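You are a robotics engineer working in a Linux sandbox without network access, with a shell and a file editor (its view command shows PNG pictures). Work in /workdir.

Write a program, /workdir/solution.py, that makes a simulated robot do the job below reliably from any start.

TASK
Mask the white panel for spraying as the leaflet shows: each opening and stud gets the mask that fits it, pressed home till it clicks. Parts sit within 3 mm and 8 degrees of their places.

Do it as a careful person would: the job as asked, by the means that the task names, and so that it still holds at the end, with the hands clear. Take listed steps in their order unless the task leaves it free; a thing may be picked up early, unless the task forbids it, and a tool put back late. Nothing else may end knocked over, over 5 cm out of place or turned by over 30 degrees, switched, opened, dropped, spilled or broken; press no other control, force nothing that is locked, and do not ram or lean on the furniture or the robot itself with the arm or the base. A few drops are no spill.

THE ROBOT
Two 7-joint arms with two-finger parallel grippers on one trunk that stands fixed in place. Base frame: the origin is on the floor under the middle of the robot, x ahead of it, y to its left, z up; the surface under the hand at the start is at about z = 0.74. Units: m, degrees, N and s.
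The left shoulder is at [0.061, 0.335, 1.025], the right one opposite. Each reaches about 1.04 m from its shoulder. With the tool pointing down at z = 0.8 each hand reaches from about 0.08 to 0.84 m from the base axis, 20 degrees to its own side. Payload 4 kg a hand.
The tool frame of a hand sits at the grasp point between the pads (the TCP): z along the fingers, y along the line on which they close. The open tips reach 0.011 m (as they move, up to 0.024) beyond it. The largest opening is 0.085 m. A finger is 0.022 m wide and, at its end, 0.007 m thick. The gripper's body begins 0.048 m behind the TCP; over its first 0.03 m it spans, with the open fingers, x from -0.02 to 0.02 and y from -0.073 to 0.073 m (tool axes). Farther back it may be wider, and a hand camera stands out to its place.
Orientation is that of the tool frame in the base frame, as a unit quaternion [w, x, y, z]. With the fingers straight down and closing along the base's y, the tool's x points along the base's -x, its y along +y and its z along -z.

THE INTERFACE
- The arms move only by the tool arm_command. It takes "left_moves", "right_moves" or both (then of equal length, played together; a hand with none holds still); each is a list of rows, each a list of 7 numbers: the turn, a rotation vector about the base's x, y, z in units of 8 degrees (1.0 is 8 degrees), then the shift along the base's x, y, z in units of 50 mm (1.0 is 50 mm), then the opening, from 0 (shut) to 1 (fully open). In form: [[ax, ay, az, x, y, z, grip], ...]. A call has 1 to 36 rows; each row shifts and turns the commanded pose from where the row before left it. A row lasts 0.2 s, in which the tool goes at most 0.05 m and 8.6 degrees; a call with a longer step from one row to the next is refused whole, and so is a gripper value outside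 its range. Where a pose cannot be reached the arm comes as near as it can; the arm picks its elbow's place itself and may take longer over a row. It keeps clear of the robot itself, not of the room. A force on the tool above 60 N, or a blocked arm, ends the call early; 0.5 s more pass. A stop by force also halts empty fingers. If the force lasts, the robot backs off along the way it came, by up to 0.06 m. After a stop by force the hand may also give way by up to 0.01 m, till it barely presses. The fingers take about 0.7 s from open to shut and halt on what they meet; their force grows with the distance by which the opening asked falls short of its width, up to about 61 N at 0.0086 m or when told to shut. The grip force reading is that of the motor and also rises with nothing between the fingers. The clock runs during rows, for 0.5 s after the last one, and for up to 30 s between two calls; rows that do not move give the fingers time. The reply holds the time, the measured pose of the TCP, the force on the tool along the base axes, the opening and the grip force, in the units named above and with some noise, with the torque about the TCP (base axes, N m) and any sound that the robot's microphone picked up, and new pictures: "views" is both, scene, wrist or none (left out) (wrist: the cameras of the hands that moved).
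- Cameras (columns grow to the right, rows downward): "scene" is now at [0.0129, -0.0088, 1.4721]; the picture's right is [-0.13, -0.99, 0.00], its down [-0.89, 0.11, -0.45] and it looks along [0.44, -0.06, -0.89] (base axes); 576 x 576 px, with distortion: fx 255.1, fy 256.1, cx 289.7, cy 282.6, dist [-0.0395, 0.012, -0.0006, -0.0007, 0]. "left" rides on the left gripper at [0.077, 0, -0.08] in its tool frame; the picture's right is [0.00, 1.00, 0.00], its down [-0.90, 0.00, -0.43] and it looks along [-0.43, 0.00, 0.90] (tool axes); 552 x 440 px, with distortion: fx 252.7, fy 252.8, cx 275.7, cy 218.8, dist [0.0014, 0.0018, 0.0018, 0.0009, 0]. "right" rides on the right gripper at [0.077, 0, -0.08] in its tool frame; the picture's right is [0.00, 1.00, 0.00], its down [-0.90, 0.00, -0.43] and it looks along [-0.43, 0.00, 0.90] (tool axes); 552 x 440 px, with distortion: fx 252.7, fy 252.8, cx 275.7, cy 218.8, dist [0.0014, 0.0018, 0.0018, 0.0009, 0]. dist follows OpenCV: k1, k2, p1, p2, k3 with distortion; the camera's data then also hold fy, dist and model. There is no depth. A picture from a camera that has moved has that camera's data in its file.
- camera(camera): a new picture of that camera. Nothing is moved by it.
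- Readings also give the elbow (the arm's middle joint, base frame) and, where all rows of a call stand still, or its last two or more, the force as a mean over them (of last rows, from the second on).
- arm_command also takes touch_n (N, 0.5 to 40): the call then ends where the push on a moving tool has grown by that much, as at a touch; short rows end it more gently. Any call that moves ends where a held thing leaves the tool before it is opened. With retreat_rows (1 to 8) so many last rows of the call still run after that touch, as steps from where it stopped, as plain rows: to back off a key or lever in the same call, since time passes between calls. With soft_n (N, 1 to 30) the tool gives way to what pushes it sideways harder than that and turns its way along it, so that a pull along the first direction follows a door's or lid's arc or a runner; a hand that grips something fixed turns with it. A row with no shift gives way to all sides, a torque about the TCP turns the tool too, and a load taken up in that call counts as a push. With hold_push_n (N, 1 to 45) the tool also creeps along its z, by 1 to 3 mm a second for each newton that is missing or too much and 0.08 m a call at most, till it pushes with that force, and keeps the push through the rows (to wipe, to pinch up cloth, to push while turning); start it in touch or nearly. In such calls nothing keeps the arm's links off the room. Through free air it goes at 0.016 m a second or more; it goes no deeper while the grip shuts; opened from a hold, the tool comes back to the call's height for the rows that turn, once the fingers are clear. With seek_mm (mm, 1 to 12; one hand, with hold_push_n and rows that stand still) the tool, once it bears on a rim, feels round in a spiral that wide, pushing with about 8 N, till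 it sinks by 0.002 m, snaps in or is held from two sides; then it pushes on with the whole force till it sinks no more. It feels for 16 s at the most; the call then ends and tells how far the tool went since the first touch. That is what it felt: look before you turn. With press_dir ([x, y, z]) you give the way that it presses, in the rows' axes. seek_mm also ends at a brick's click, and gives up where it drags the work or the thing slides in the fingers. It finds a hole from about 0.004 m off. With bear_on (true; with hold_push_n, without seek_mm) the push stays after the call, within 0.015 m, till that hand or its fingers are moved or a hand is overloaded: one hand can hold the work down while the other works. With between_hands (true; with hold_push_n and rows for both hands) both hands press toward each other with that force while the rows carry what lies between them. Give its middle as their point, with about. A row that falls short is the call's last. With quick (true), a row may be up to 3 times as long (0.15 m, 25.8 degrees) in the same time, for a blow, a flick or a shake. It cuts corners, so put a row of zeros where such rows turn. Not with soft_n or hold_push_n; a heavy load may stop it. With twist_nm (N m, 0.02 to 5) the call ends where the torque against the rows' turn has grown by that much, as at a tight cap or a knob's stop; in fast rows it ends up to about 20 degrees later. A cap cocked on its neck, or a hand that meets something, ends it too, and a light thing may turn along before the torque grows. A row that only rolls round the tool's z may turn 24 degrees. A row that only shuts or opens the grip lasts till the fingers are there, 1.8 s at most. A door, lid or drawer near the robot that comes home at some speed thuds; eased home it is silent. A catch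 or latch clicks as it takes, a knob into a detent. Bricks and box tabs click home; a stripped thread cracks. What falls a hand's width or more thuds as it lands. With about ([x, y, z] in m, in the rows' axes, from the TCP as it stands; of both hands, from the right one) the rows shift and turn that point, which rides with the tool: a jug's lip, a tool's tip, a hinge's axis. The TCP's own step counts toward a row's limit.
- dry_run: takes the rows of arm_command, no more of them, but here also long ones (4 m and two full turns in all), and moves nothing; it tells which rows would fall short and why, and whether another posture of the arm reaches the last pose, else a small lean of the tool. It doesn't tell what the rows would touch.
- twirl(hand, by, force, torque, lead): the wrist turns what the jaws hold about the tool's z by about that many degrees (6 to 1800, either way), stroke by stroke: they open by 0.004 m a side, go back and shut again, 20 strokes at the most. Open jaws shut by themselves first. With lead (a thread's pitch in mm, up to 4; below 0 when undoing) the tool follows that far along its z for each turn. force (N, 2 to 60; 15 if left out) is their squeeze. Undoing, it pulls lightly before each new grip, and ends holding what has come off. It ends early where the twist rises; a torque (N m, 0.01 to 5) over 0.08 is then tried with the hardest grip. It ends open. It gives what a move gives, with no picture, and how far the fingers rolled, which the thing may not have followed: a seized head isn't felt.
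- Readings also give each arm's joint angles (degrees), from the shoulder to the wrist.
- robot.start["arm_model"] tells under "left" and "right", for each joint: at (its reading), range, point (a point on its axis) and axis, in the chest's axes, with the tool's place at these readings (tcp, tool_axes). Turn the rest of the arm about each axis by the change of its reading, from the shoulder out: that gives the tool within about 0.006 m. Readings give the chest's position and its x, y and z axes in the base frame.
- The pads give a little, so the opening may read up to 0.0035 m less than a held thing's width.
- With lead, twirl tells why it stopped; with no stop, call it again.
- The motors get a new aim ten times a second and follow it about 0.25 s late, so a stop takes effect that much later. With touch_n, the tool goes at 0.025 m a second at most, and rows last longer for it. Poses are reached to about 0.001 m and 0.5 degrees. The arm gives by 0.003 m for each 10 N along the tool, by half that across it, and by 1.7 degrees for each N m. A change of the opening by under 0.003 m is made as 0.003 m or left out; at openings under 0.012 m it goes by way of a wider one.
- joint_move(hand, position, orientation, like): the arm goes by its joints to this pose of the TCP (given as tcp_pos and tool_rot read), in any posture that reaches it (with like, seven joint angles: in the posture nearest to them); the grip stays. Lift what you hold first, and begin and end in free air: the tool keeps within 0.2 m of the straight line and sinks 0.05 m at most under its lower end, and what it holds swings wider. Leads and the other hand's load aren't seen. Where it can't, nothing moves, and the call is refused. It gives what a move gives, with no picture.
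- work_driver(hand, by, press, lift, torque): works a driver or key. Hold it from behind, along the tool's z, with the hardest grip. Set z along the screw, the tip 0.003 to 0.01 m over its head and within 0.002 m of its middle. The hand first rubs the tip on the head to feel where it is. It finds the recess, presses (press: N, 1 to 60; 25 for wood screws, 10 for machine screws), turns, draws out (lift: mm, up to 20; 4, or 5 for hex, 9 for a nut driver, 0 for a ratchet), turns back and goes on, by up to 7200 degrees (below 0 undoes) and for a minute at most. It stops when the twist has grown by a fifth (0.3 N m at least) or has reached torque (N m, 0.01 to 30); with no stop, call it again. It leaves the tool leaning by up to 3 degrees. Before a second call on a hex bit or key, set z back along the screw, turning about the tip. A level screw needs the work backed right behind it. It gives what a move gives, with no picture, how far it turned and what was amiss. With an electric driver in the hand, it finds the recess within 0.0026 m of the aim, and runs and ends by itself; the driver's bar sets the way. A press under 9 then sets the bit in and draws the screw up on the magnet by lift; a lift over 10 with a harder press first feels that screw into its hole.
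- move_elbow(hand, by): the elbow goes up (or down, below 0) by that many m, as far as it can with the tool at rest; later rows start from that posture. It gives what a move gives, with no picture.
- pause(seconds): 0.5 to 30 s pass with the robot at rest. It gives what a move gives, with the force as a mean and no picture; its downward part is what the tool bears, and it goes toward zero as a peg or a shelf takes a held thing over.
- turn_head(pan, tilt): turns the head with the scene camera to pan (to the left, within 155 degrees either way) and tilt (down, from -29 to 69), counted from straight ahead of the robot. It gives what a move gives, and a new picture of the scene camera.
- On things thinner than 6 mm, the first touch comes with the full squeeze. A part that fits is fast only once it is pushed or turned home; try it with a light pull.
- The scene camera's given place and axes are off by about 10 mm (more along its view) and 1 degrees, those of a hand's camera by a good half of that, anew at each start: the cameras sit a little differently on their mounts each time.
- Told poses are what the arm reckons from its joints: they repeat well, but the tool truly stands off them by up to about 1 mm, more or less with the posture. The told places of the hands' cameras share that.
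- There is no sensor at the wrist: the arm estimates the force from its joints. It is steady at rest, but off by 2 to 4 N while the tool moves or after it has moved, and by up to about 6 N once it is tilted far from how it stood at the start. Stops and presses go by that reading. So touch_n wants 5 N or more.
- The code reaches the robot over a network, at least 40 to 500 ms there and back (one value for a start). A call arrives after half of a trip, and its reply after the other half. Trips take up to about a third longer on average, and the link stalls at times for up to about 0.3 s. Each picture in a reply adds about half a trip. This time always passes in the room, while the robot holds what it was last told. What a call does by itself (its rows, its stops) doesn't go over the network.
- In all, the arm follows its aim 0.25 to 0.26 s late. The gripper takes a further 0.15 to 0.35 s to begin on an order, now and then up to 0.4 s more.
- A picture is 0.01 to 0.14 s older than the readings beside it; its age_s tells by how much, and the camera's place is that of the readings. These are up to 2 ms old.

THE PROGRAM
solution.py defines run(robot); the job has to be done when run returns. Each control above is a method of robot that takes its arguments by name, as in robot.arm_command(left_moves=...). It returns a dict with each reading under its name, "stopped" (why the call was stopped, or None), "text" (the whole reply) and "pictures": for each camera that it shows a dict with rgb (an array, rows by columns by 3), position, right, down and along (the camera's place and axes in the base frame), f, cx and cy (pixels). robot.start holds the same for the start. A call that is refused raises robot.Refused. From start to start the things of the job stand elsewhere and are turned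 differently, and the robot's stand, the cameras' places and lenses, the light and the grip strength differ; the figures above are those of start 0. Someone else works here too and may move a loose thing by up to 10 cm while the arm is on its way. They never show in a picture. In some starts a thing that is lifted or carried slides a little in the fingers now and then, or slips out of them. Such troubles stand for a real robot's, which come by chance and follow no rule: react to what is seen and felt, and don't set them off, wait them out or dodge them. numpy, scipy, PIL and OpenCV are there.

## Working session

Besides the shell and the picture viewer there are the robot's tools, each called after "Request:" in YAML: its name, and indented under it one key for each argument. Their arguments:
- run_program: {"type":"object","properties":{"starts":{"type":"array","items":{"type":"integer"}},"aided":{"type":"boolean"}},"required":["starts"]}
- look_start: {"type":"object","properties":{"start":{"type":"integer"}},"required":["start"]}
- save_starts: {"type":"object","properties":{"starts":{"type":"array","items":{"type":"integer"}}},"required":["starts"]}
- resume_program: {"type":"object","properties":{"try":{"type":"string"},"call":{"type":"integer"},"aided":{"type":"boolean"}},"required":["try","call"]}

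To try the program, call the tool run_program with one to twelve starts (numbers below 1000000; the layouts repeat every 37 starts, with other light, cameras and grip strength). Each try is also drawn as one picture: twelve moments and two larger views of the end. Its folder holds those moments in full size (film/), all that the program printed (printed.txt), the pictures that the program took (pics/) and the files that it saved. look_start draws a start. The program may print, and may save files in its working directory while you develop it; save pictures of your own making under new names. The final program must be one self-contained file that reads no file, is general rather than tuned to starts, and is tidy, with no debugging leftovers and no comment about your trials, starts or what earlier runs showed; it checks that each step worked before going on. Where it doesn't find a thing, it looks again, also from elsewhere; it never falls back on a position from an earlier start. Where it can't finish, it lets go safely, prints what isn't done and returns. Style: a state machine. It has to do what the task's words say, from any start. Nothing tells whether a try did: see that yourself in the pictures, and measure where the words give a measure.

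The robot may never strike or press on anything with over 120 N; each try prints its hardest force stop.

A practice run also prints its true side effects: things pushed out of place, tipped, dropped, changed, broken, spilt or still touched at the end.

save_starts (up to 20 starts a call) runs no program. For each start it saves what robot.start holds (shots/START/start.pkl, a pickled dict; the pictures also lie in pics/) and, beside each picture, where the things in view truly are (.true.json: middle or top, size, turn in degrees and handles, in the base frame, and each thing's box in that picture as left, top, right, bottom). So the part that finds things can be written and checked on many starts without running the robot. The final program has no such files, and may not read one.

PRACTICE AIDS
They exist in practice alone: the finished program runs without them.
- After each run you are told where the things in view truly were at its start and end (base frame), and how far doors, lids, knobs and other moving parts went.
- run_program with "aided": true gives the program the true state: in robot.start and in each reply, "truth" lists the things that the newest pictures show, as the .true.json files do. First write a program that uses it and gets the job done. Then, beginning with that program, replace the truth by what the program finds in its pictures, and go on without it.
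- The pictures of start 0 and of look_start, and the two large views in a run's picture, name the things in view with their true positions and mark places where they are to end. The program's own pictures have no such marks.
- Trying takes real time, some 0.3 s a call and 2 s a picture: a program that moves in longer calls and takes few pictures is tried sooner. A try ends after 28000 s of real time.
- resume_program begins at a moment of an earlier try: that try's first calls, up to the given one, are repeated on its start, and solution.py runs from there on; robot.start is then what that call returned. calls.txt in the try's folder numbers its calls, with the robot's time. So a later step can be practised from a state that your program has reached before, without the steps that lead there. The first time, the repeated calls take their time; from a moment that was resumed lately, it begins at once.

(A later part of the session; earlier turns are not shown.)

```bash
cd /workdir && cat src/a_geometry.py src/b_arms.py src/c_camera.py
```

```text
import itertools
from collections import namedtuple
from contextlib import suppress
from enum import Enum, auto
from functools import lru_cache

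import cv2
import numpy as np
from scipy.ndimage import binary_fill_holes, gaussian_filter1d, map_coordinates
from scipy.spatial import ConvexHull
from scipy.spatial.transform import Rotation

MM = 1e-3
X, Y, Z = np.eye(3)
TABLE_Z = 0.74


# ---------------------------------------------------------------- rigid motions

def norm(v):
    return float(np.linalg.norm(v))


def unit(v):
    return np.asarray(v, float) / norm(v)


def spin(rotvec):
    return cv2.Rodrigues(np.asarray(rotvec, float))[0]


def turn(axis, degrees):
    return spin(unit(axis) * np.radians(degrees))


def rotvec(R):
    return Rotation.from_matrix(R).as_rotvec()


def angle(a, b):
    return float(np.degrees(np.arccos(np.clip(unit(a) @ unit(b), -1, 1))))


def swing(a, b):
    """The shortest rotation that takes direction a to direction b."""
    axis = np.cross(a, b)
    if norm(axis) < 1e-9:
        axis = np.cross(a, X if abs(unit(a)[0]) < 0.9 else Y)
    return turn(axis, angle(a, b))


def axes(z, x):
    """The orientation with this z axis and an x axis as near to x as can be."""
    z = unit(z)
    x = unit(x - z * (x @ z))
    return np.column_stack([x, np.cross(z, x), z])


def pose(R=np.eye(3), p=(0, 0, 0)):
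    T = np.eye(4)
    T[:3, :3], T[:3, 3] = R, p
    return T


def inverse(T):
    return pose(T[:3, :3].T, -T[:3, :3].T @ T[:3, 3])


def carry(T, points):
    return np.asarray(points, float) @ T[:3, :3].T + T[:3, 3]


def shifted(T, offset):
    return pose(T[:3, :3], T[:3, 3] + offset)


def backed(T, distance):
    """A tool pose drawn back along its own z."""
    return shifted(T, -distance * T[:3, 2])


def nudge(step):
    """A small motion from three shifts and a rotation vector."""
    return pose(spin(step[3:6]), step[:3])


def small_step(T):
    return np.concatenate([T[:3, 3], rotvec(T[:3, :3])])


def flat_pose(x, y, z, yaw):
    return pose(spin(Z * yaw), (x, y, z))


def gap(A, B):
    """Distance (m) and angle (degrees) between two poses."""
    return norm(A[:3, 3] - B[:3, 3]), float(np.degrees(norm(rotvec(A[:3, :3] @ B[:3, :3].T))))


def grown(mask, pixels):
    """A mask widened by so many pixels, or narrowed if they are negative."""
    disc = cv2.getStructuringElement(cv2.MORPH_ELLIPSE, (2 * abs(pixels) + 1,) * 2)
    return (cv2.dilate if pixels > 0 else cv2.erode)(mask.astype(np.uint8), disc) > 0


def first_hit(origin, rays, boxes):
    """How far each ray from the origin runs before it meets one of the boxes."""
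    t = (boxes[:, :, None] - origin) / np.where(abs(rays) < 1e-9, 1e-9, rays)
    enter, leave = t.min(1).max(-1), t.max(1).min(-1)
    return np.where((enter <= leave) & (enter > 0), enter, np.inf).min(0, initial=np.inf)


def gauss_newton(residual, x, rounds, step=2e-5):
    """Minimises the squares of residual(x); a step that doesn't help is halved."""
    r = residual(x)
    for _ in range(rounds):
        J = np.column_stack([(residual(x + step * e) - r) / step for e in np.eye(len(x))])
        dx = -np.linalg.solve(J.T @ J + 1e-3 * np.eye(len(x)), J.T @ r)
        for _ in range(4):
            trial = residual(x + dx)
            if trial @ trial < r @ r:
                break
            dx = dx / 2
        else:
            break
        x, r = x + dx, trial
        if norm(dx) < 5e-5:
            break
    return x


def soften(r, scale):
    """Residuals whose squares grow only slowly beyond scale."""
    return np.sign(r) * scale * np.sqrt(np.log1p((r / scale) ** 2))


# ---------------------------------------------------------------- grippers and arms

FULL_OPENING = 0.085
CAMERA_SEAT = np.array([0.077, 0, -0.08])
FINGERS_DOWN = np.diag([-1.0, 1.0, -1.0])
UPPER_ARM, FOREARM, WRIST_TO_TCP = 0.4207, 0.3144, 0.3095
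LONGEST_REACH, SWIVEL = 0.722, np.radians(20)
JOINT_LIMITS = np.array([175, 126, 175, 145, 175, 117, 175.0])
PAD_HALF_WIDTH = 11 * MM


def tip_depth(opening):
    """How far the finger tips reach beyond the TCP; they swing on a parallel linkage."""
    swung = 0.037 - (FULL_OPENING - opening) / 2
    return np.sqrt(0.0575 ** 2 - swung ** 2) - 0.033


def hand_boxes(opening):
    """The hand as boxes (low corner, high corner) in the tool frame, from the pads backwards."""
    y, tip = opening / 2 / MM, tip_depth(opening) / MM
    finger = [(-11, y, tip - 37.5, 11, y + 7, tip),
              (-8, y + 7, tip - 36, 8, y + 13.5, tip - 6),
              (-16, y, tip - 46, 16, y + 16, tip - 32),
              (-18, y, tip - 62, 18, max(y + 34, 48), tip - 42)]
    boxes = []
    for x0, y0, z0, x1, y1, z1 in finger:
        boxes += [(x0, y0, z0, x1, y1, z1), (x0, -y1, z0, x1, -y0, z1)]
    span = min(73, 65 + y / 4)
    boxes += [(-20, -span, -80, 20, span, -45), (-22, -44, -102, 22, 44, -80),
              (62, -21, -118, 101, 21, -82), (-56, -20, -128, -28, 20, -83),
              (-38, -38, -240, 38, 38, -100), (-48, -48, -350, 48, 48, -240)]
    return np.array(boxes).reshape(-1, 2, 3) * MM


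def box_skin(box, spacing):
    """Points on the faces of a box."""
    ticks = [np.linspace(lo, hi, int(np.ceil((hi - lo) / spacing)) + 1) for lo, hi in box.T]
    grid = np.stack(np.meshgrid(*ticks, indexing='ij'), -1).reshape(-1, 3)
    return grid[((grid == box[0]) | (grid == box[1])).any(1)]


@lru_cache(None)
def skins(opening_mm):
    spacings = [3.7, 3.7, 5.4, 5.4] + [12] * 2 + [18] * 6 + [30] * 2
    points = [box_skin(box, s * MM) for box, s in zip(hand_boxes(opening_mm * MM), spacings)]
    return np.vstack(points[:4]), np.vstack(points[4:])


def hand_skin(opening):
    """Points on the fingers, and points on the rest of the hand, in the tool frame."""
    return skins(round(min(opening, FULL_OPENING) / MM))


def finger_corners(opening):
    """The corners of the pads' and their brackets' ends, in the tool frame."""
    y, tip = opening / 2, tip_depth(min(opening, FULL_OPENING))
    ends = ((11 * MM, y, tip), (11 * MM, y + 7 * MM, tip), (8 * MM, y + 13.5 * MM, tip - 6 * MM), (0, y + 4 * MM, tip))
    return [(a * x, b * y, z) for x, y, z in ends for a in (1, -1) for b in (1, -1)]


def box_distance(points, boxes):
    """The least distance from any of the points to any of the boxes."""
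    outside = np.maximum(np.maximum(boxes[:, 0] - points[:, None], points[:, None] - boxes[:, 1]), 0)
    return float(np.sqrt((outside ** 2).sum(-1).min()))


def lean_and_yaw(R):
    """Splits a tool orientation into its lean (a rotation vector) and its turn about the vertical."""
    lean = swing(-Z, R[:, 2])
    camera_side = -(lean.T @ R)[:, 0]
    return rotvec(lean), float(np.arctan2(camera_side[1], camera_side[0]))


def blend(A, B, winding=0):
    """Tool poses from A (left out) to B in steps that one row can take."""
    (lean0, yaw0), (lean1, yaw1) = lean_and_yaw(A[:3, :3]), lean_and_yaw(B[:3, :3])
    yaw = (yaw1 - yaw0 + np.pi) % (2 * np.pi) - np.pi + 2 * np.pi * winding
    count = max(1, int(np.ceil(max(gap(A, B)[0] / 0.045, np.hypot(yaw, norm(lean1 - lean0)) / np.radians(8)))))
    return [pose(spin(lean0 + u * (lean1 - lean0)) @ spin(Z * (yaw0 + u * yaw)) @ FINGERS_DOWN,
                 A[:3, 3] + u * (B[:3, 3] - A[:3, 3])) for u in np.arange(1, count + 1) / count]


def line(A, B, stride):
    """Tool poses from A (left out) straight to B, at most stride m and one row's turn apart."""
    distance, degrees = gap(A, B)
    count = max(1, int(np.ceil(max(distance / stride, degrees / 8.4))))
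    w = rotvec(B[:3, :3] @ A[:3, :3].T)
    return [pose(spin(u * w) @ A[:3, :3], A[:3, 3] + u * (B[:3, 3] - A[:3, 3]))
            for u in np.arange(1, count + 1) / count]


class Hand:
    """One arm: its readings, what it was told, what it holds, and its kinematics."""

    def __init__(self, name, reply):
        self.name = name
        self.side = 1 if name == 'left' else -1
        self.shoulder = np.array([0.06, 0.33 * self.side, 1.0247])
        self.mount_error, self.white = np.eye(4), np.full(3, 210.0)
        self.load, self.stuck = None, False
        self.read(reply)
        self.grip = min(self.opening, FULL_OPENING)
        self.park = pose(turn(Z, 50 * self.side) @ FINGERS_DOWN, (0.40, 0.40 * self.side, 0.96))

    def read(self, reply):
        w, x, y, z = reply[self.name + '_tool_rot']
        self.pose = pose(Rotation.from_quat([x, y, z, w]).as_matrix(), reply[self.name + '_tcp_pos'])
        self.opening = reply[self.name + '_opening']
        self.squeeze = reply[self.name + '_grasp_force']
        self.joints = np.array(reply[self.name + '_joint angles'])
        self.elbow = np.array(reply[self.name + '_elbow'])

    def stretch(self, T):
        """From the shoulder to the wrist, with the tool at T."""
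        return T[:3, 3] - WRIST_TO_TCP * T[:3, 2] - self.shoulder

    def pulled_in(self, T):
        stretch = self.stretch(T)
        if norm(stretch) <= LONGEST_REACH:
            return T
        level = stretch * (1, 1, 0)
        return shifted(T, level * (np.sqrt(LONGEST_REACH ** 2 - stretch[2] ** 2) / norm(level) - 1))

    def links(self, T):
        """The upper arm and the forearm with the tool at T and the elbow a little out from its highest place."""
        stretch = self.stretch(T)
        length = np.clip(norm(stretch), 0.15, UPPER_ARM + FOREARM - 1e-4)
        along = unit(stretch)
        up = unit(Z - along[2] * along)
        out = self.side * np.array([-along[1], along[0], 0]) / np.hypot(*along[:2])
        foot = (UPPER_ARM ** 2 - FOREARM ** 2 + length ** 2) / (2 * length)
        upper = foot * along + np.sqrt(UPPER_ARM ** 2 - foot ** 2) * (np.cos(SWIVEL) * up + np.sin(SWIVEL) * out)
        return upper, length * along - upper

    def posture(self, T):
        """The usual joint angles with the tool at T."""
        frame, angles = np.eye(3), []
        for link in (*self.links(T), T[:3, 2]):
            x, y, z = frame.T @ link
            roll, bend = np.arctan2(y, x), np.arctan2(np.hypot(x, y), z)
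            frame = frame @ spin(Z * roll) @ spin(Y * bend)
            angles += [roll * self.side, bend]
        x, y, _ = frame.T @ -T[:3, 0]
        angles[0] *= -1
        return np.degrees(angles + [np.arctan2(y, x) * self.side])

    def bending(self, goal):
        """The track on which only the three wrist joints move, to these angles."""
        def wrist(angles):
            return pose(turn(Z, angles[0] * self.side) @ turn(Y, angles[1]) @ turn(Z, angles[2] * self.side + 180))

        start = self.joints[4:]
        forearm = backed(self.pose, WRIST_TO_TCP) @ inverse(wrist(start))
        return [backed(forearm @ wrist(angles), -WRIST_TO_TCP) for angles in np.linspace(start, goal, 21)[1:]]

    def contorted(self):
        """Whether the wrist or an idle shoulder has flipped, the wrist is wound round, or a joint is at its end."""
        flipped = self.joints[5] < 0 or self.joints[1] < -20 and self.load is None
        winding = (self.joints - self.posture(self.pose))[[4, 6]].sum()
        return flipped or abs(winding) > 180 or (abs(self.joints) > JOINT_LIMITS - 1).any()

    def leeway(self, T):
        """The degrees that each joint has left at T, and those that keep the wrist from flipping over."""
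        joints = self.posture(T)
        flip = joints[5] * (1 if abs(joints[4]) < 90 else abs(np.sin(np.radians(joints[4]))))
        return np.append(JOINT_LIMITS - abs(joints), flip)

    def strain(self, T):
        """0 for an easy pose, more near the arm's limits, infinite beyond them."""
        spare = LONGEST_REACH - norm(self.stretch(T))
        room = self.leeway(T) if spare >= 0 else np.zeros(8)
        if room.min() < 4 or room[6:].min() < 13:
            return np.inf
        return (np.maximum(0, 1 - room / 30) ** 2).sum() + max(0, 1 - spare / 0.03)

    def skin(self):
        """Points on the hand and on what it holds, in the tool frame."""
        fingers, body = hand_skin(max(self.grip, self.opening))
        held = [] if self.load is None else [carry(self.load.pose, self.load.kind.outline[::3])]
        return np.vstack([fingers[::5], body] + held)

    def grips_something(self):
        return self.opening > 4 * MM and self.squeeze > 1.5


# ---------------------------------------------------------------- cameras

# Colours relative to the panel's white, with the least and the most light that each may get.
PALETTE = {'black': ((0.21, 0.21, 0.22), 0.0, 2.1), 'purple': ((0.58, 0.38, 0.73), 0.2, 1.5),
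           'green': ((0.33, 0.7, 0.28), 0.15, 1.6), 'blue': ((0.22, 0.39, 0.68), 0.2, 1.6),
           'yellow': ((0.97, 0.82, 0.23), 0.15, 1.4), 'red': ((0.82, 0.28, 0.25), 0.15, 1.5),
           'table': ((0.28, 0.54, 0.45), 0.2, 1.6), 'rack': ((0.94, 0.9, 0.81), 0.45, 1.3),
           'white': ((0.98, 1, 1.02), 0.45, 1.4)}


class View:
    """One picture with its camera: x to the right, y down, z along the view."""

    def __init__(self, picture, hand, hands):
        self.hand = hand
        self.rgb = np.asarray(picture['rgb'])
        u, _, vt = np.linalg.svd(np.array([picture['right'], picture['down'], picture['along']]).T)
        self.told = pose(u @ vt, picture['position'])
        self.focal = np.array([picture['f'], picture.get('fy', picture['f'])])
        self.centre = np.array([picture['cx'], picture['cy']])
        self.dist = np.array(picture.get('dist', [0] * 5), float)
        self.size = np.array(self.rgb.shape[1::-1])
        self.tool = hand.pose
        self.grippers = [(each.pose, hand_boxes(each.opening)) for each in hands]
        self.local, self.doubt = np.eye(4), 1.2 * MM
        self.classes = None

    @property
    def camera(self):
        return self.told @ self.hand.mount_error @ self.local

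    @property
    def eye(self):
        return self.camera[:3, 3]

    def project(self, points, camera=None):
        camera = self.camera if camera is None else camera
        q = (np.asarray(points, float) - camera[:3, 3]) @ camera[:3, :3]
        depth = np.maximum(q[..., 2], 1e-3)
        x, y = np.clip(q[..., 0] / depth, -2, 2), np.clip(q[..., 1] / depth, -2, 2)
        k1, k2, p1, p2, k3 = self.dist
        r2 = x * x + y * y
        k = 1 + r2 * (k1 + r2 * (k2 + r2 * k3))
        bent = [x * k + 2 * p1 * x * y + p2 * (r2 + 2 * x * x), y * k + p1 * (r2 + 2 * y * y) + 2 * p2 * x * y]
        return np.stack(bent, -1) * self.focal + self.centre

    def flatten(self, pixels):
        """Pixels as points on the plane at unit depth."""
        K = np.array([[self.focal[0], 0, self.centre[0]], [0, self.focal[1], self.centre[1]], [0, 0, 1]])
        return cv2.undistortPoints(np.asarray(pixels, float).reshape(-1, 1, 2), K, self.dist)[:, 0]

    def rays(self, pixels):
        flat = self.flatten(pixels)
        rays = np.column_stack([flat, np.ones(len(flat))]) @ self.camera[:3, :3].T
        return rays / np.linalg.norm(rays, axis=1)[:, None]

    def inside(self, pixels, border=0):
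        return np.all((pixels >= border) & (pixels <= self.size - 1 - border), axis=-1)

    def sample(self, image, points):
        """The image's values where a grid of points in the room shows."""
        uv = self.project(points).astype(np.float32)
        return cv2.remap(image, uv[..., 0], uv[..., 1], cv2.INTER_LINEAR)

    def shows(self, colour):
        """The pixels that have this colour of the palette."""
        if self.classes is None:
            rgb = cv2.GaussianBlur((self.rgb / self.hand.white).astype(np.float32), (0, 0), 0.7)
            power, misses = (rgb ** 2).sum(2), []
            for shade, least, most in PALETTE.values():
                along = rgb @ np.float32(unit(shade))
                light = np.clip(along, least * norm(shade), most * norm(shade))
                misses.append(power - 2 * light * along + light ** 2)
            self.classes = np.argmin(misses, 0).astype(np.uint8)
        return self.classes == list(PALETTE).index(colour)

    def to_solids(self, rays, solids, around, radius):
        """How far rays run to those boxes of the solids that come near the line of sight to a place."""
        distance = np.full(len(rays), np.inf)
        for frame, boxes in solids:
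            eye, place = carry(inverse(frame), [self.eye, around])
            middles, sizes = boxes.mean(1) - eye, np.linalg.norm(boxes[:, 1] - boxes[:, 0], axis=1)
            near = np.linalg.norm(np.cross(middles, unit(place - eye)), axis=1) < sizes / 2 + radius
            distance = np.minimum(distance, first_hit(eye, rays @ frame[:3, :3], boxes[near]))
        return distance


def level_grid(xs, ys, z):
    gx, gy = np.meshgrid(xs, ys, indexing='ij')
    return np.stack([gx, gy, np.full_like(gx, z)], -1)
```

```bash
cd /workdir && cat src/j_job.py
```

```text
# ---------------------------------------------------------------- the job

# Looks at the bench: the target (x, y) and the eye (x, y, z) from the panel's foot, and the hand's yaw.
# They are given for the left hand and mirrored for the right one.
OVERVIEW = ((-0.05, 0.17), (-0.21, 0.17, 0.39), 5)
OVER_PANEL = ((0.024, -0.013), (-0.07, 0.04, 0.21), 45)
ROUND_TRIP = (((-0.1, 0.17), (-0.14, 0.2, 0.31), 10), ((0.14, 0.27), (0, 0.27, 0.36), 20),
              ((0.02, 0.18), (0.03, 0.28, 0.31), 90), ((-0.04, 0.15), (0.03, 0.2, 0.31), 160), OVER_PANEL)
CLOSER_LOOKS = (((-0.1, 0.38), (-0.15, 0.33, 0.26), 30), ((0.17, 0.37), (0.07, 0.36, 0.28), 60),
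                ((0.09, 0.07), (0.08, 0.17, 0.25), 90), ((0.09, 0.03), (0.04, 0.06, 0.25), 30),
                ((-0.13, 0.05), (-0.17, 0.09, 0.22), 20))
PATIENCE = 20


class State(Enum):
    LOCATE = auto()
    SURVEY = auto()
    CHOOSE = auto()
    PICK = auto()
    DISPATCH = auto()
    HAND_OVER = auto()
    SEAT = auto()
    PRESS = auto()
    SET_DOWN = auto()
    RECOVER = auto()
    INSPECT = auto()
    GIVE_UP = auto()
    FINISH = auto()
    DONE = auto()


class Job:
    """The state machine. Each state is a method that returns the next state."""

    def __init__(self, robot):
        self.bench = Bench()
        self.rig = Rig(robot, self.bench)
        self.troubles = (Setback, robot.Refused, ValueError, cv2.error)
        self.planner = self.chosen = self.unpressed = None
        self.only_to_move = self.calibrated = False
        self.failures, self.watched_from = [], []
        self.detours = self.tries_in_hand = self.vain_presses = 0

    def run(self):
        state = State.LOCATE
        while state is not State.DONE:
            try:
                state = getattr(self, state.name.lower())()
            except self.troubles as trouble:
                print('%s: %s' % (state.name.lower().replace('_', ' '), trouble))
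                self.detours += 1
                state = {State.GIVE_UP: State.FINISH, State.FINISH: State.DONE}.get(state, State.RECOVER)
            if self.detours > PATIENCE and state not in (State.FINISH, State.DONE):
                state = State.GIVE_UP
        for kind in KINDS:
            if self.bench.free_places(kind):
                print('not done: %d x %s' % (len(self.bench.free_places(kind)), kind.name))

    @property
    def carrier(self):
        return next((hand for hand in self.rig.hands if hand.load is not None), None)

    @property
    def next_kind(self):
        return next((kind for kind in KINDS if self.bench.free_places(kind)), None)

    # -- looking

    def tour(self, stations):
        """Views from the stations by both hands, in turn over the panel, and from a little aside after a setback."""
        rig, bench, views = self.rig, self.bench, []
        aside = 0.02 * min(self.detours, 1) * turn(Z, 137 * self.detours) @ X
        for (tx, ty), (x, y, z), yaw in stations:
            for lookers in [rig.hands] if y > 0.15 else [[hand] for hand in rig.hands]:
                goals = {hand: hand.park for hand in rig.hands}
                for hand in lookers:
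                    hand.grip = FULL_OPENING
                    eye = bench.point(x, y * hand.side, z) + aside
                    goals[hand] = survey_pose(bench, hand, bench.point(tx, ty * hand.side), eye, yaw)
                rig.travel(goals)
                views += [rig.look(hand) for hand in lookers]
        return views

    def take_stock(self, views):
        """Finds the loose masks in the views; if any are missing, it takes closer looks round the bench."""
        bench = self.bench
        for stations in ((), CLOSER_LOOKS):
            views = views + self.tour(stations)
            for view in views:
                bench.register(view)
                view.doubt = 0.8 * MM
            bench.set_up(bench.panel, bench.find_leaflet(views))
            bench.seated = {key: mask for key, mask in bench.seated.items() if self.in_place(views, mask)}
            bench.find_masks(views)
            if len(bench.loose) == sum(len(bench.free_places(kind)) for kind in KINDS):
                break

    def locate(self):
        """Finds the panel, calibrates the cameras on it, and takes stock of the masks."""
        rig, bench = self.rig, self.bench
        x, y = ((0.6, 0.17), (0.7, 0.3), (0.5, 0.3))[self.detours % 3]
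        for hand in rig.hands:
            hand.grip = FULL_OPENING
        rig.travel({hand: sighting_pose(np.array([x, y * hand.side, TABLE_Z]), (-0.42, 0, 1), 0.42,
                                        turn(Z, 5 * hand.side) @ -X) for hand in rig.hands})
        views = [rig.look(hand) for hand in rig.hands]
        score, panel = max(map(spot_panel, views), key=lambda found: found[0])
        if score < 0.55:
            raise Setback('the panel is not in sight')
        bench.set_up(panel)
        views += self.tour(ROUND_TRIP)
        panel, useful = calibrate(views, panel, rig.hands)
        if any(sum(view.hand is hand for view in useful) < 2 for hand in rig.hands):
            raise Setback('too few pictures show the panel')
        balance(useful, panel)
        bench.set_up(panel)
        self.calibrated = True
        self.take_stock(views)
        return State.CHOOSE

    def survey(self):
        self.take_stock(self.tour((OVERVIEW,) + ROUND_TRIP))
        return State.CHOOSE

    def measure_load(self, hand, views, sideways):
        """Finds how the mask sits between the fingers; returns its pose as the views show it, and the sightings.

        It may have slid or swung on the pads, but along the closing line it is good to sideways.
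        """
        load, kind = hand.load, as_held(hand.load.kind, hand.opening)
        guess = Mask(kind, hand.pose @ load.pose)
        sightings = self.bench.sightings(views, kind, guess.middle, kind.radius + 12 * MM)
        pivot = pose(p=Z * (tip_depth(hand.opening) - 6 * MM))
        best, enough = Mask(kind, guess.pose, 0), len(sightings) >= (2 if self.tries_in_hand < 3 else 1)
        for pitch, slide, doubt in ((0, 0, 2), (0, 0, 8), (0, 6, 8), (20, 0, 8), (-20, 0, 8), (40, 3, 8), (-40, 3, 8)):
            if enough and best.score < (0.9 if (pitch, slide) == (0, 0) else 0.78):
                start = hand.pose @ pivot @ pose(turn(Y, pitch), Z * slide * MM) @ inverse(pivot) @ load.pose
                weights = spread(hand.pose[:3, :3], (5 * MM, sideways, 5 * MM), (1, doubt, 1))
                fit = align(kind, start, sightings, None, weights)
                if fit.score > best.score + 0.015 + angle(fit.axis, guess.axis) / 500:
                    best = fit
        if best.score < 0.6:
            raise Setback("the %s doesn't show between the fingers" % kind.name)
        load.pose = kind.squared(inverse(hand.pose) @ best.pose, Y)
        return Mask(kind, hand.pose @ load.pose, best.score), sightings

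    def in_place(self, views, mask):
        """Whether the views show a mask where it is thought to sit."""
        sightings = self.bench.sightings(views, mask.kind, mask.middle, mask.kind.radius + 8 * MM, mask)
        if not sightings:
            return False
        seen = align(mask.kind, mask.pose, sightings, None, spread(np.eye(3), (MM, MM, 4 * MM), 2))
        offset = (seen.pose - mask.pose)[:3, 3]
        return seen.score > 0.5 and norm(offset[:2]) < 3 * MM and offset[2] < 3 * MM

    # -- getting a mask

    def choose(self):
        """Decides which mask comes next and how to take it up."""
        kind, bench = self.next_kind, self.bench
        if kind is None:
            return State.INSPECT
        masks = [mask for mask in bench.loose if mask.kind is kind]
        if not masks:
            raise Setback('no %s in sight' % kind.name)
        for mask, index in itertools.product(masks, bench.free_places(kind)):
            offset = mask.pose[:3, 3] - bench.place(kind, index)[:3, 3]
            if norm(offset[:2]) < 3 * MM and offset[2] < 9 * MM and angle(mask.axis, Z) < 12 and self.vain_presses < 2:
                self.unpressed = (mask, index)
                return State.PRESS
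        neighbours = [other for other in bench.loose
                      if any(0 < norm(other.middle - mask.middle) < 0.06 for mask in masks)]
        self.planner = Planner(self.rig, kind)
        for candidates, self.only_to_move in ((masks, False), (masks, True), (neighbours, True)):
            self.chosen = self.planner.pick(candidates, self.failures, self.only_to_move)
            if self.chosen:
                return State.PICK
        raise Setback('no room for the fingers round the %s' % kind.name)

    def look_closely(self, hand, mask):
        """Finds a lying mask anew with the hand that stands over it; returns the view, and the mask as it was."""
        bench, kind, before = self.bench, mask.kind, Mask(mask.kind, mask.pose)
        view = self.rig.look(hand)
        bench.register(view)
        view.doubt = 0.2 * MM
        sightings = bench.sightings([view], kind, mask.middle, kind.radius + 12 * MM, mask)
        tilt = 0.1 if mask.flat else 3
        seen = sightings and align(kind, mask.pose, sightings, bench.floor, spread(np.eye(3), 4 * MM, (tilt, tilt, 15)))
        if not seen or seen.score < 0.7:
            raise Setback('the %s is not where it was' % kind.name)
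        mask.pose = seen.pose
        mask.hollow += hollowness(mask, sightings) if kind is CAP else 0
        return view, before

    def pick(self):
        """Checks from close by that the mask lies where it did, takes it and lifts it."""
        rig, bench = self.rig, self.bench
        _, hand, mask, grip, tool, opening = self.chosen
        kind, idle = mask.kind, rig.other(hand)
        self.failures.append(self.chosen)
        hand.grip = opening
        rig.travel({hand: backed(tool, STANDOFF), idle: idle.park})
        view, before = self.look_closely(hand, mask)
        shift, tools = mask.middle - before.middle, [mask.pose @ inverse(before.pose) @ tool]
        if gap(mask.pose, before.pose)[1] < 4:
            tools.append(shifted(tool, shift))
        options = [(*self.planner.opening_for(mask, grip, T), T) for T in tools]
        tightness, opening, tool = min(options, key=lambda option: option[0])
        wrong_end = mask.hollow < 0
        if wrong_end:
            mask.turn_over()
        if wrong_end and not self.only_to_move or norm(shift) > 6 * MM or np.isinf(tightness + hand.strain(tool)):
            self.failures.pop()
            self.detours += 1
            return State.CHOOSE
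        as_told = view.told @ hand.mount_error @ inverse(view.camera)
        hand.grip = opening
        rig.feel_in(hand, as_told @ tool)
        rig.set_grip(hand, carrying_grip(kind))
        if not hand.grips_something() or hand.opening > grip.passage + 3 * MM:
            rig.set_grip(hand, opening)
            raise Setback('the fingers missed the %s' % kind.name)
        bench.loose.remove(mask)
        mask.pose = kind.squared(inverse(hand.pose) @ as_told @ mask.pose, Y)
        hand.load, self.watched_from, self.tries_in_hand, self.vain_presses = mask, [], 0, 0
        if not rig.glide(hand, shifted(hand.pose, 25 * MM * Z), 8 * MM) or not hand.grips_something():
            raise Setback('the %s slipped as it was lifted' % kind.name)
        self.failures.pop()
        return State.DISPATCH

    def dispatch(self):
        """Sends the held mask to its place, to the other hand, or to a better spot on the table."""
        hand = self.carrier
        self.tries_in_hand += 1
        if not self.only_to_move and self.tries_in_hand <= 4:
            if self.planner.seating(hand, hand.load.pose):
                return State.SEAT
            if self.planner.meeting(hand, hand.load.pose, hand.opening):
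                return State.HAND_OVER
        return State.SET_DOWN

    def hand_over(self):
        """The other hand takes the mask by its handle."""
        rig, giver = self.rig, self.carrier
        taker, mask, kind = rig.other(giver), giver.load, giver.load.kind
        meeting = self.planner.meeting(giver, mask.pose, giver.opening)
        taker.grip = meeting.grip.passage + RELEASE
        rig.travel({giver: meeting.place @ inverse(mask.pose), taker: backed(meeting.place @ meeting.tool, STANDOFF)})
        views = [rig.look(giver), rig.look(taker)]
        views[0].doubt, views[1].doubt = 0.6 * MM, 1.8 * MM
        seen, sightings = self.measure_load(giver, views, 0.1 * MM)
        views[0].doubt, views[1].doubt = 1.5 * MM, 0.2 * MM
        seen = align(seen.kind, seen.pose, sightings, None, spread(np.eye(3), 2 * MM, 0.1), (2, 1, 0.5))
        goal = seen.pose @ meeting.tool
        shift, degrees = gap(backed(goal, STANDOFF), taker.pose)
        if (shift > 0.025 or degrees > 15 or np.isinf(taker.strain(goal))
                or not self.planner.fit_together(mask.pose @ meeting.tool, giver.opening, meeting.grip, 1.2 * MM)):
            return State.DISPATCH
        rig.feel_in(taker, goal)
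        rig.set_grip(taker, carrying_grip(kind))
        misfit = abs(taker.opening + MM - meeting.grip.width)
        if not taker.grips_something() or misfit > (5 if kind is CAP else 3.5) * MM:
            rig.let_go(taker, -STANDOFF * taker.pose[:3, 2])
            raise Setback('the second hand missed the %s' % kind.name)
        mask.pose = kind.squared(inverse(taker.pose) @ seen.pose, Y)
        taker.load, self.tries_in_hand = mask, 0
        rig.let_go(giver, -STANDOFF * giver.pose[:3, 2])
        if not taker.grips_something():
            raise Setback('the %s slipped between the hands' % kind.name)
        return State.DISPATCH

    def set_down(self):
        """Lays the held mask on a bare spot, from where it can be taken up in a better way."""
        rig, hand = self.rig, self.carrier
        mask, idle = hand.load, rig.other(hand)
        self.detours += 1
        tool = resting_place(self.bench, hand)
        if tool is None:
            raise Setback('no bare spot for the %s' % mask.kind.name)
        rig.travel({hand: shifted(tool, 20 * MM * Z), idle: idle.park})
        rig.glide(hand, tool, 4 * MM, touch_n=6)
        held = hand.pose @ mask.pose
        R = mask.kind.laid_flat(held[:3, :3])
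        lying = pose(R, carry(held, mask.kind.middle) - R @ mask.kind.middle)
        rig.let_go(hand, 40 * MM * Z)
        mask.pose, mask.flat = shifted(lying, -Z * resting(mask.kind, lying, self.bench.floor)[0]), True
        self.bench.loose.append(mask)
        return State.CHOOSE

    # -- putting it in

    def seat(self):
        """Lines the mask up over its place by both cameras and presses it home."""
        rig, bench, hand = self.rig, self.bench, self.carrier
        watcher, mask, kind = rig.other(hand), hand.load, hand.load.kind
        _, index, place = self.planner.seating(hand, mask.pose)
        hover = shifted(place, Z * (HOVER - kind.foot))
        hand.grip, watcher.grip = carrying_grip(kind), FULL_OPENING
        tool = hover @ inverse(mask.pose)
        watching = self.planner.watching_pose(hand, tool, hover[:3, 3], self.watched_from)
        if watching is None:
            raise Setback('no place from which to watch')
        rig.travel({hand: tool, watcher: watching})
        views = [rig.look(hand), rig.look(watcher)]
        self.watched_from.append(views[1].eye)
        for view in views:
            view.doubt = (0.3 if bench.register(view, [Mask(kind, hover)]) > 25 else 1.2) * MM
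        seen, _ = self.measure_load(hand, views, MM)
        if norm(seen.pose[:3, 3] - hover[:3, 3]) > 6 * MM or angle(seen.axis, Z) > 8:
            self.watched_from.pop()
            return State.DISPATCH
        home = place @ inverse(mask.pose)
        depth = STUD.top if kind is CAP else -kind.foot
        rig.settle(hand, shifted(home, Z * (depth + 18 * MM)))
        rig.settle(hand, shifted(home, Z * (depth + 2.5 * MM)))
        clicked, entered = rig.press_down(hand, home, depth - 3.5 * MM, dab=kind is CAP)
        if not hand.grips_something():
            raise Setback('the %s slipped at its place' % kind.name)
        if not entered:
            rig.glide(hand, shifted(hand.pose, 20 * MM * Z), 8 * MM)
            if kind is CAP:
                mask.hollow = min(mask.hollow, 1.5) - 1
                if mask.hollow < 0:
                    mask.turn_over()
            raise Setback("the %s didn't go in" % kind.name)
        rig.let_go(hand, 45 * MM * Z)
        mask.pose = shifted(place, Z * MM * (not clicked))
        view = rig.look(watcher)
        view.local, view.doubt = views[1].local, 0.3 * MM
        if not self.in_place([view], mask):
            raise Setback("the %s doesn't show at its place" % kind.name)
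        if clicked:
            bench.seated[kind, index] = mask
            self.failures, self.detours, self.vain_presses = [], 0, 0
        else:
            bench.loose.append(mask)
        return State.CHOOSE

    def press(self):
        """Presses a mask that stands in its place home with the shut fingers; one that is home already won't click."""
        rig, bench = self.rig, self.bench
        mask, index = self.unpressed
        hand, home = pressing_pose(rig, mask, index)
        idle = rig.other(hand)
        hand.grip = 0
        rig.travel({hand: shifted(home, 30 * MM * Z), idle: idle.park})
        rig.settle(hand, shifted(home, 12 * MM * Z))
        clicked, _ = rig.press_down(hand, home, np.inf)
        is_home = clicked or abs(hand.pose[2, 3] - home[2, 3]) < 0.7 * MM
        rig.glide(hand, shifted(hand.pose, 30 * MM * Z))
        self.vain_presses = 0 if is_home else self.vain_presses + 1
        if not is_home:
            raise Setback("the %s doesn't click home" % mask.kind.name)
        bench.loose.remove(mask)
        mask.pose = bench.place(mask.kind, index)
        bench.seated[mask.kind, index] = mask
        return State.CHOOSE

    # -- mishaps and the end

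    def recover(self):
        """Gets the hands clear, then goes on with what is still held, or looks again."""
        rig = self.rig
        rig.play({hand: [] for hand in rig.hands})
        for hand in rig.hands:
            if not hand.grips_something():
                hand.load = None
        rig.travel({hand: shifted(hand.pose, Z * max(0, -self.bench.headroom(carry(hand.pose, hand.skin()))))
                    for hand in rig.hands})
        return State.DISPATCH if self.carrier else State.SURVEY if self.calibrated else State.LOCATE

    def inspect(self):
        """Looks the panel over, from more sides if in doubt; a mask that isn't at its place is dealt with again."""
        views = []
        for stations in ([OVER_PANEL], ROUND_TRIP):
            for view in self.tour(stations):
                self.bench.register(view)
                view.doubt = 0.5 * MM
                views.append(view)
            if all(self.in_place(views, mask) for mask in self.bench.seated.values()):
                return State.FINISH
        raise Setback('a mask is not at its place')

    def give_up(self):
        if self.carrier:
            self.set_down()
        return State.FINISH

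    def finish(self):
        if self.carrier:
            hand = self.carrier
            self.rig.glide(hand, pose(hand.pose[:3, :3], self.bench.point(-0.15, 0.1 * hand.side, 0.15)))
            self.rig.glide(hand, shifted(hand.pose, -0.15 * Z), 5 * MM, touch_n=6)
            self.rig.let_go(hand, 0.1 * Z)
        self.rig.travel({hand: hand.park for hand in self.rig.hands})
        return State.DONE


def run(robot):
    Job(robot).run()
```

```bash
cd /workdir && cat src/h_rig.py; ls runs | tail -20; cat dev/v1.py
```

```text
# ---------------------------------------------------------------- commanding the arms

RELEASE = 8 * MM
FEELING_PUSH, PUSHES, DABS = 8, (22, 34, 45), 8


class Setback(Exception):
    """A step didn't work; the job goes on by recovering from it."""


class Rig:
    """Both arms behind the robot's interface: plays tracks of poses and finds safe routes."""

    def __init__(self, robot, bench):
        self.robot, self.bench = robot, bench
        self.hands = (Hand('left', robot.start), Hand('right', robot.start))
        self.clicked, self.stopped = False, None

    def other(self, hand):
        return self.hands[hand is self.hands[0]]

    def look(self, hand):
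        return View(self.robot.camera(camera=hand.name)['pictures'][hand.name], hand, self.hands)

    def play(self, tracks, **options):
        """Moves hands along their tracks and lets them come to rest."""
        rows = {hand: self.rows(hand, track) for hand, track in tracks.items()}
        length = max(map(len, rows.values())) + 2
        for first in range(0, length, 36):
            moves = {hand.name + '_moves': [(own[i] if i < len(own) else [0.0] * 6) + [hand.grip / FULL_OPENING]
                                            for i in range(first, min(first + 36, length))]
                     for hand, own in rows.items()}
            self.read(self.robot.arm_command(**moves, **options))
            if self.stopped or any(hand.stuck for hand in self.hands):
                return

    def read(self, reply):
        for hand in self.hands:
            hand.read(reply)
            hand.stuck = hand.name + ' hand out of reach' in reply['text']
        sounds = ' '.join(text for text in reply['text'].splitlines() if text.startswith('heard'))
        self.clicked |= 'snap' in sounds or 'click' in sounds
        self.stopped = reply['stopped']

    @staticmethod
    def rows(hand, track):
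        steps = [hand.pose]
        for T in track:
            steps += line(steps[-1], T, 0.049)
        return [(np.degrees(rotvec(B[:3, :3] @ A[:3, :3].T)) / 8).tolist() + ((B - A)[:3, 3] / 0.05).tolist()
                for A, B in zip(steps, steps[1:])]

    def set_grip(self, hand, opening):
        hand.grip = float(min(opening, FULL_OPENING))
        self.play({hand: []})

    def glide(self, hand, goal, stride=0.02, **options):
        """Goes straight to the goal; False if the move was stopped."""
        self.play({hand: line(hand.pose, goal, stride)}, **options)
        return not self.stopped

    def settle(self, hand, goal):
        """Goes straight to the goal and takes out what the arm falls short by."""
        for _ in range(3):
            if not self.glide(hand, goal):
                raise Setback(self.stopped)
            distance, degrees = gap(hand.pose, goal)
            if distance < 0.35 * MM and degrees < 0.5:
                break

    def feel_in(self, hand, goal):
        """Slides the open fingers round something; backs out again if they meet anything on the way."""
        self.settle(hand, backed(goal, 35 * MM))
        if not self.glide(hand, goal, 5 * MM, touch_n=7):
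            if gap(hand.pose, goal)[0] > 2.5 * MM:
                self.glide(hand, backed(hand.pose, 40 * MM))
                raise Setback('the fingers met something on their way in')
            self.glide(hand, backed(hand.pose, 4 * MM))

    def let_go(self, hand, way_out):
        self.set_grip(hand, hand.opening + RELEASE + MM)
        hand.load = None
        self.glide(hand, shifted(hand.pose, way_out))

    def push(self, hand, force, way=-Z, **options):
        self.play({hand: [hand.pose] * 7}, hold_push_n=force, press_dir=way.tolist(), **options)

    def dab_round(self, hand, home, rim):
        """Tries the likeliest spots round a tool pose, away from those that missed, till the tool sinks below rim."""
        def bell(centre, width):
            return np.exp(-((spots - centre)[:, :2] ** 2).sum(1) / (2 * width ** 2))

        spots = level_grid(*[np.linspace(-3, 3, 25) * MM] * 2, 0).reshape(-1, 3)
        odds, aim = bell(0, 1.5 * MM), 0
        for _ in range(DABS):
            miss = (hand.pose - home)[:3, 3]
            if miss[2] <= rim or self.clicked:
                return
            odds *= (1 - 0.8 * bell(miss, 0.8 * MM)) * (1 - 0.5 * bell(aim, 0.6 * MM))
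            aim = spots[odds.argmax()]
            self.glide(hand, shifted(hand.pose, 3 * MM * Z))
            self.settle(hand, shifted(home, aim + Z * (rim + 6 * MM)))
            self.push(hand, FEELING_PUSH)

    def press_down(self, hand, home, rim, dab=False):
        """Presses towards a tool pose, ever harder until a click, then eases off.

        While the tool is more than rim above that pose, it only feels round for the way in: by sliding, or by dabs.
        Returns whether it clicked, and whether it found the way in.
        """
        def entered():
            offset = (hand.pose - home)[:3, 3]
            return offset[2] <= rim and norm(offset[:2]) < 6 * MM

        def under_way():
            return not self.clicked and entered() and hand.pose[2, 3] > home[2, 3] - 6 * MM

        # An arm that bears down gives way outwards, so it is sent a little inwards.
        way = unit(0.2 * unit((hand.shoulder - home[:3, 3]) * (1, 1, 0)) - Z)
        self.clicked = False
        self.push(hand, FEELING_PUSH)
        if dab:
            self.dab_round(hand, home, rim)
        elif not self.clicked and not entered():
            self.push(hand, FEELING_PUSH, seek_mm=4)
        if under_way() and hand.grip > 0:
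            self.set_grip(hand, 0)
        for force in PUSHES:
            if under_way():
                self.push(hand, force, way)
        if under_way():
            self.glide(hand, shifted(hand.pose, 2.5 * MM * way))
        outcome = self.clicked, self.clicked or entered()
        self.push(hand, 3, way)
        return outcome

    @staticmethod
    def apart(hand, A, other, B):
        """The room between two hands with their tools at A and B."""
        if other.load is not None:
            hand, A, other, B = other, B, hand, A
        return box_distance(carry(inverse(B) @ A, hand.skin()), hand_boxes(max(other.grip, other.opening)))

    def routes(self, hand, goal):
        """Tracks to the goal, the most direct first; near the bench they only go straight up and down."""
        skin = hand.skin()
        start, end = (shifted(T, Z * max(0, -self.bench.headroom(carry(T, skin)))) for T in (hand.pose, goal))
        rise = line(hand.pose, start, 0.025) if start[2, 3] > hand.pose[2, 3] else []
        descent = line(end, goal, 0.025) if end[2, 3] > goal[2, 3] else []
        lifts = (0, 0.025, 0.05, 0.09, 0.15, 0.22)
        for aside, lifts in ((0, (None,) + lifts), (0.14 * hand.side * Y, lifts), (-0.12 * X, lifts), (0, lifts[4:])):
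            for lift in lifts:
                height = max(start[2, 3], end[2, 3]) + (lift or 0)
                a, b = (T if lift is None else shifted(T, Z * (height - T[2, 3])) for T in (start, end))
                track = self.track_through(hand, [start, a, shifted(a, aside), shifted(b, aside), b, end])
                halves = [(A + B) / 2 for A, B in zip([start] + track, track)]
                if track and all(self.bench.headroom(carry(T, skin)) > -3 * MM for T in track + halves):
                    yield rise + track + descent
                    break

    @staticmethod
    def track_through(hand, stops):
        """A track through six stops that turns the way round which the wrist can follow; empty if there is none."""
        for winding in (0, 1, -1):
            track = [hand.pulled_in(T) for i, (A, B) in enumerate(zip(stops, stops[1:]))
                     if i == 2 or not np.allclose(A, B) for T in blend(A, B, winding * (i == 2))]
            rolls = np.array([hand.joints] + [hand.posture(T) for T in track])[:, [4, 6]].sum(1)
            if abs(rolls[0] + ((np.diff(rolls) + 180) % 360 - 180).sum() - rolls[-1]) < 90:
                least = np.minimum(hand.leeway(stops[0]) - 2, (0,) * 7 + (9,))
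                return track if all((hand.leeway(T) > least).all() for T in track) else []
        return []

    def clear_together(self, tracks):
        """Whether the hands keep apart when these tracks are played at once."""
        a, b = self.hands
        tracks = [[hand.pose] + tracks.get(hand, []) for hand in self.hands]
        least = min(0.035, *(0.8 * self.apart(a, tracks[0][i], b, tracks[1][i]) for i in (0, -1)))
        for i in range(max(map(len, tracks))):
            A, B = (track[min(i, len(track) - 1)] for track in tracks)
            if self.apart(a, A, b, B) <= least:
                return False
        return True

    def timed(self, goals):
        """Tracks to the goals, played at once or one after the other, on which the hands keep apart."""
        for count in (1, 4):
            choices = [list(itertools.islice(self.routes(hand, goal), count)) for hand, goal in goals.items()]
            for choice in itertools.product(*choices):
                tracks = dict(zip(goals, choice))
                timings = [{**tracks, second: [second.pose] * int(share * len(tracks[first])) + tracks[second]}
                           for share in (0.5, 1) for first, second in itertools.permutations(tracks, 2)]
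                for timing in filter(self.clear_together, [tracks] + timings):
                    return timing
        return None

    def travel(self, goals):
        """Takes hands to their goals; if there is no direct way, then by way of their parks."""
        for detour in [{}] + [{hand: hand.park} for hand in sorted(goals, key=lambda hand: hand.load is not None)]:
            for hand in goals:
                self.lift_elbow(hand)
                if hand.contorted() or hand in detour and not any(self.routes(hand, hand.park)):
                    self.straighten(hand)
            aside = detour and self.timed(detour)
            if aside:
                self.play(aside)
            tracks = None if aside and self.stopped else self.timed(goals)
            if tracks:
                self.play(tracks)
            if (aside or tracks) and self.stopped:
                raise Setback(self.stopped)
            misses = np.array([gap(hand.pose, goal) for hand, goal in goals.items()])
            if tracks and (misses < (0.012, 6)).all():
                return
        raise Setback('no clear way for the arms')

    def lift_elbow(self, hand):
        if hand.shoulder[2] + hand.links(hand.pose)[0][2] - hand.elbow[2] > 0.04:
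            self.read(self.robot.move_elbow(hand=hand.name, by=0.4))

    def straighten(self, hand):
        """Takes a hand up into free air and gives its arm the usual posture back."""
        self.glide(hand, shifted(hand.pose, (-0.05, 0, max(0.02, 0.96 - hand.pose[2, 3]))), 0.04)
        self.glide(hand, shifted(hand.pose, (0.24, 0.09 * hand.side, 0.27) - hand.stretch(hand.pose)), 0.04)
        self.lift_elbow(hand)
        roll, _, twist = hand.joints[4:]
        self.play({hand: hand.bending((roll, 35, twist))})
        self.play({hand: hand.bending((0, 50, np.clip(roll + twist, -120, 120)))})
        x, y, z, w = Rotation.from_matrix(hand.park[:3, :3]).as_quat().tolist()
        with suppress(self.robot.Refused):
            self.read(self.robot.joint_move(hand=hand.name, position=hand.park[:3, 3].tolist(),
                                            orientation=[w, x, y, z], like=hand.posture(hand.park).tolist()))
025_start8
026_start0
026_start10
026_start13
026_start17
026_start2
026_start3
026_start9
030_start125
030_start165
030_start17
030_start37
030_start42
030_start43
030_start51
030_start81
031_start42
031_start46
031_start88
031_start91
import sys; sys.path.insert(0,'dev')
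from lib import *
R=records(sys.argv[1]); calls=list(map(int,sys.argv[2:])); ims=[]
for r in R:
    if r['call'] in calls:
        if r['load']:
            n,k,T=r['load']; own=[v for v in r['views'] if v.hand.name==n][0]; m=Mask(KINDS[k],own.tool@T)
        else: m=Mask(KINDS[r['mask'][0]],r['mask'][1])
        for v in r['views'][:2]:
            im,u,z=big(v,m.middle,m.kind.radius+0.015,400); draw(im,u,z,v,m); cv2.putText(im,'%d %s'%(r['call'],r['state']),(2,14),0,0.5,(0,0,255)); ims.append(im)
mont(ims,'/tmp/m.png',4,1,flip=False)
```

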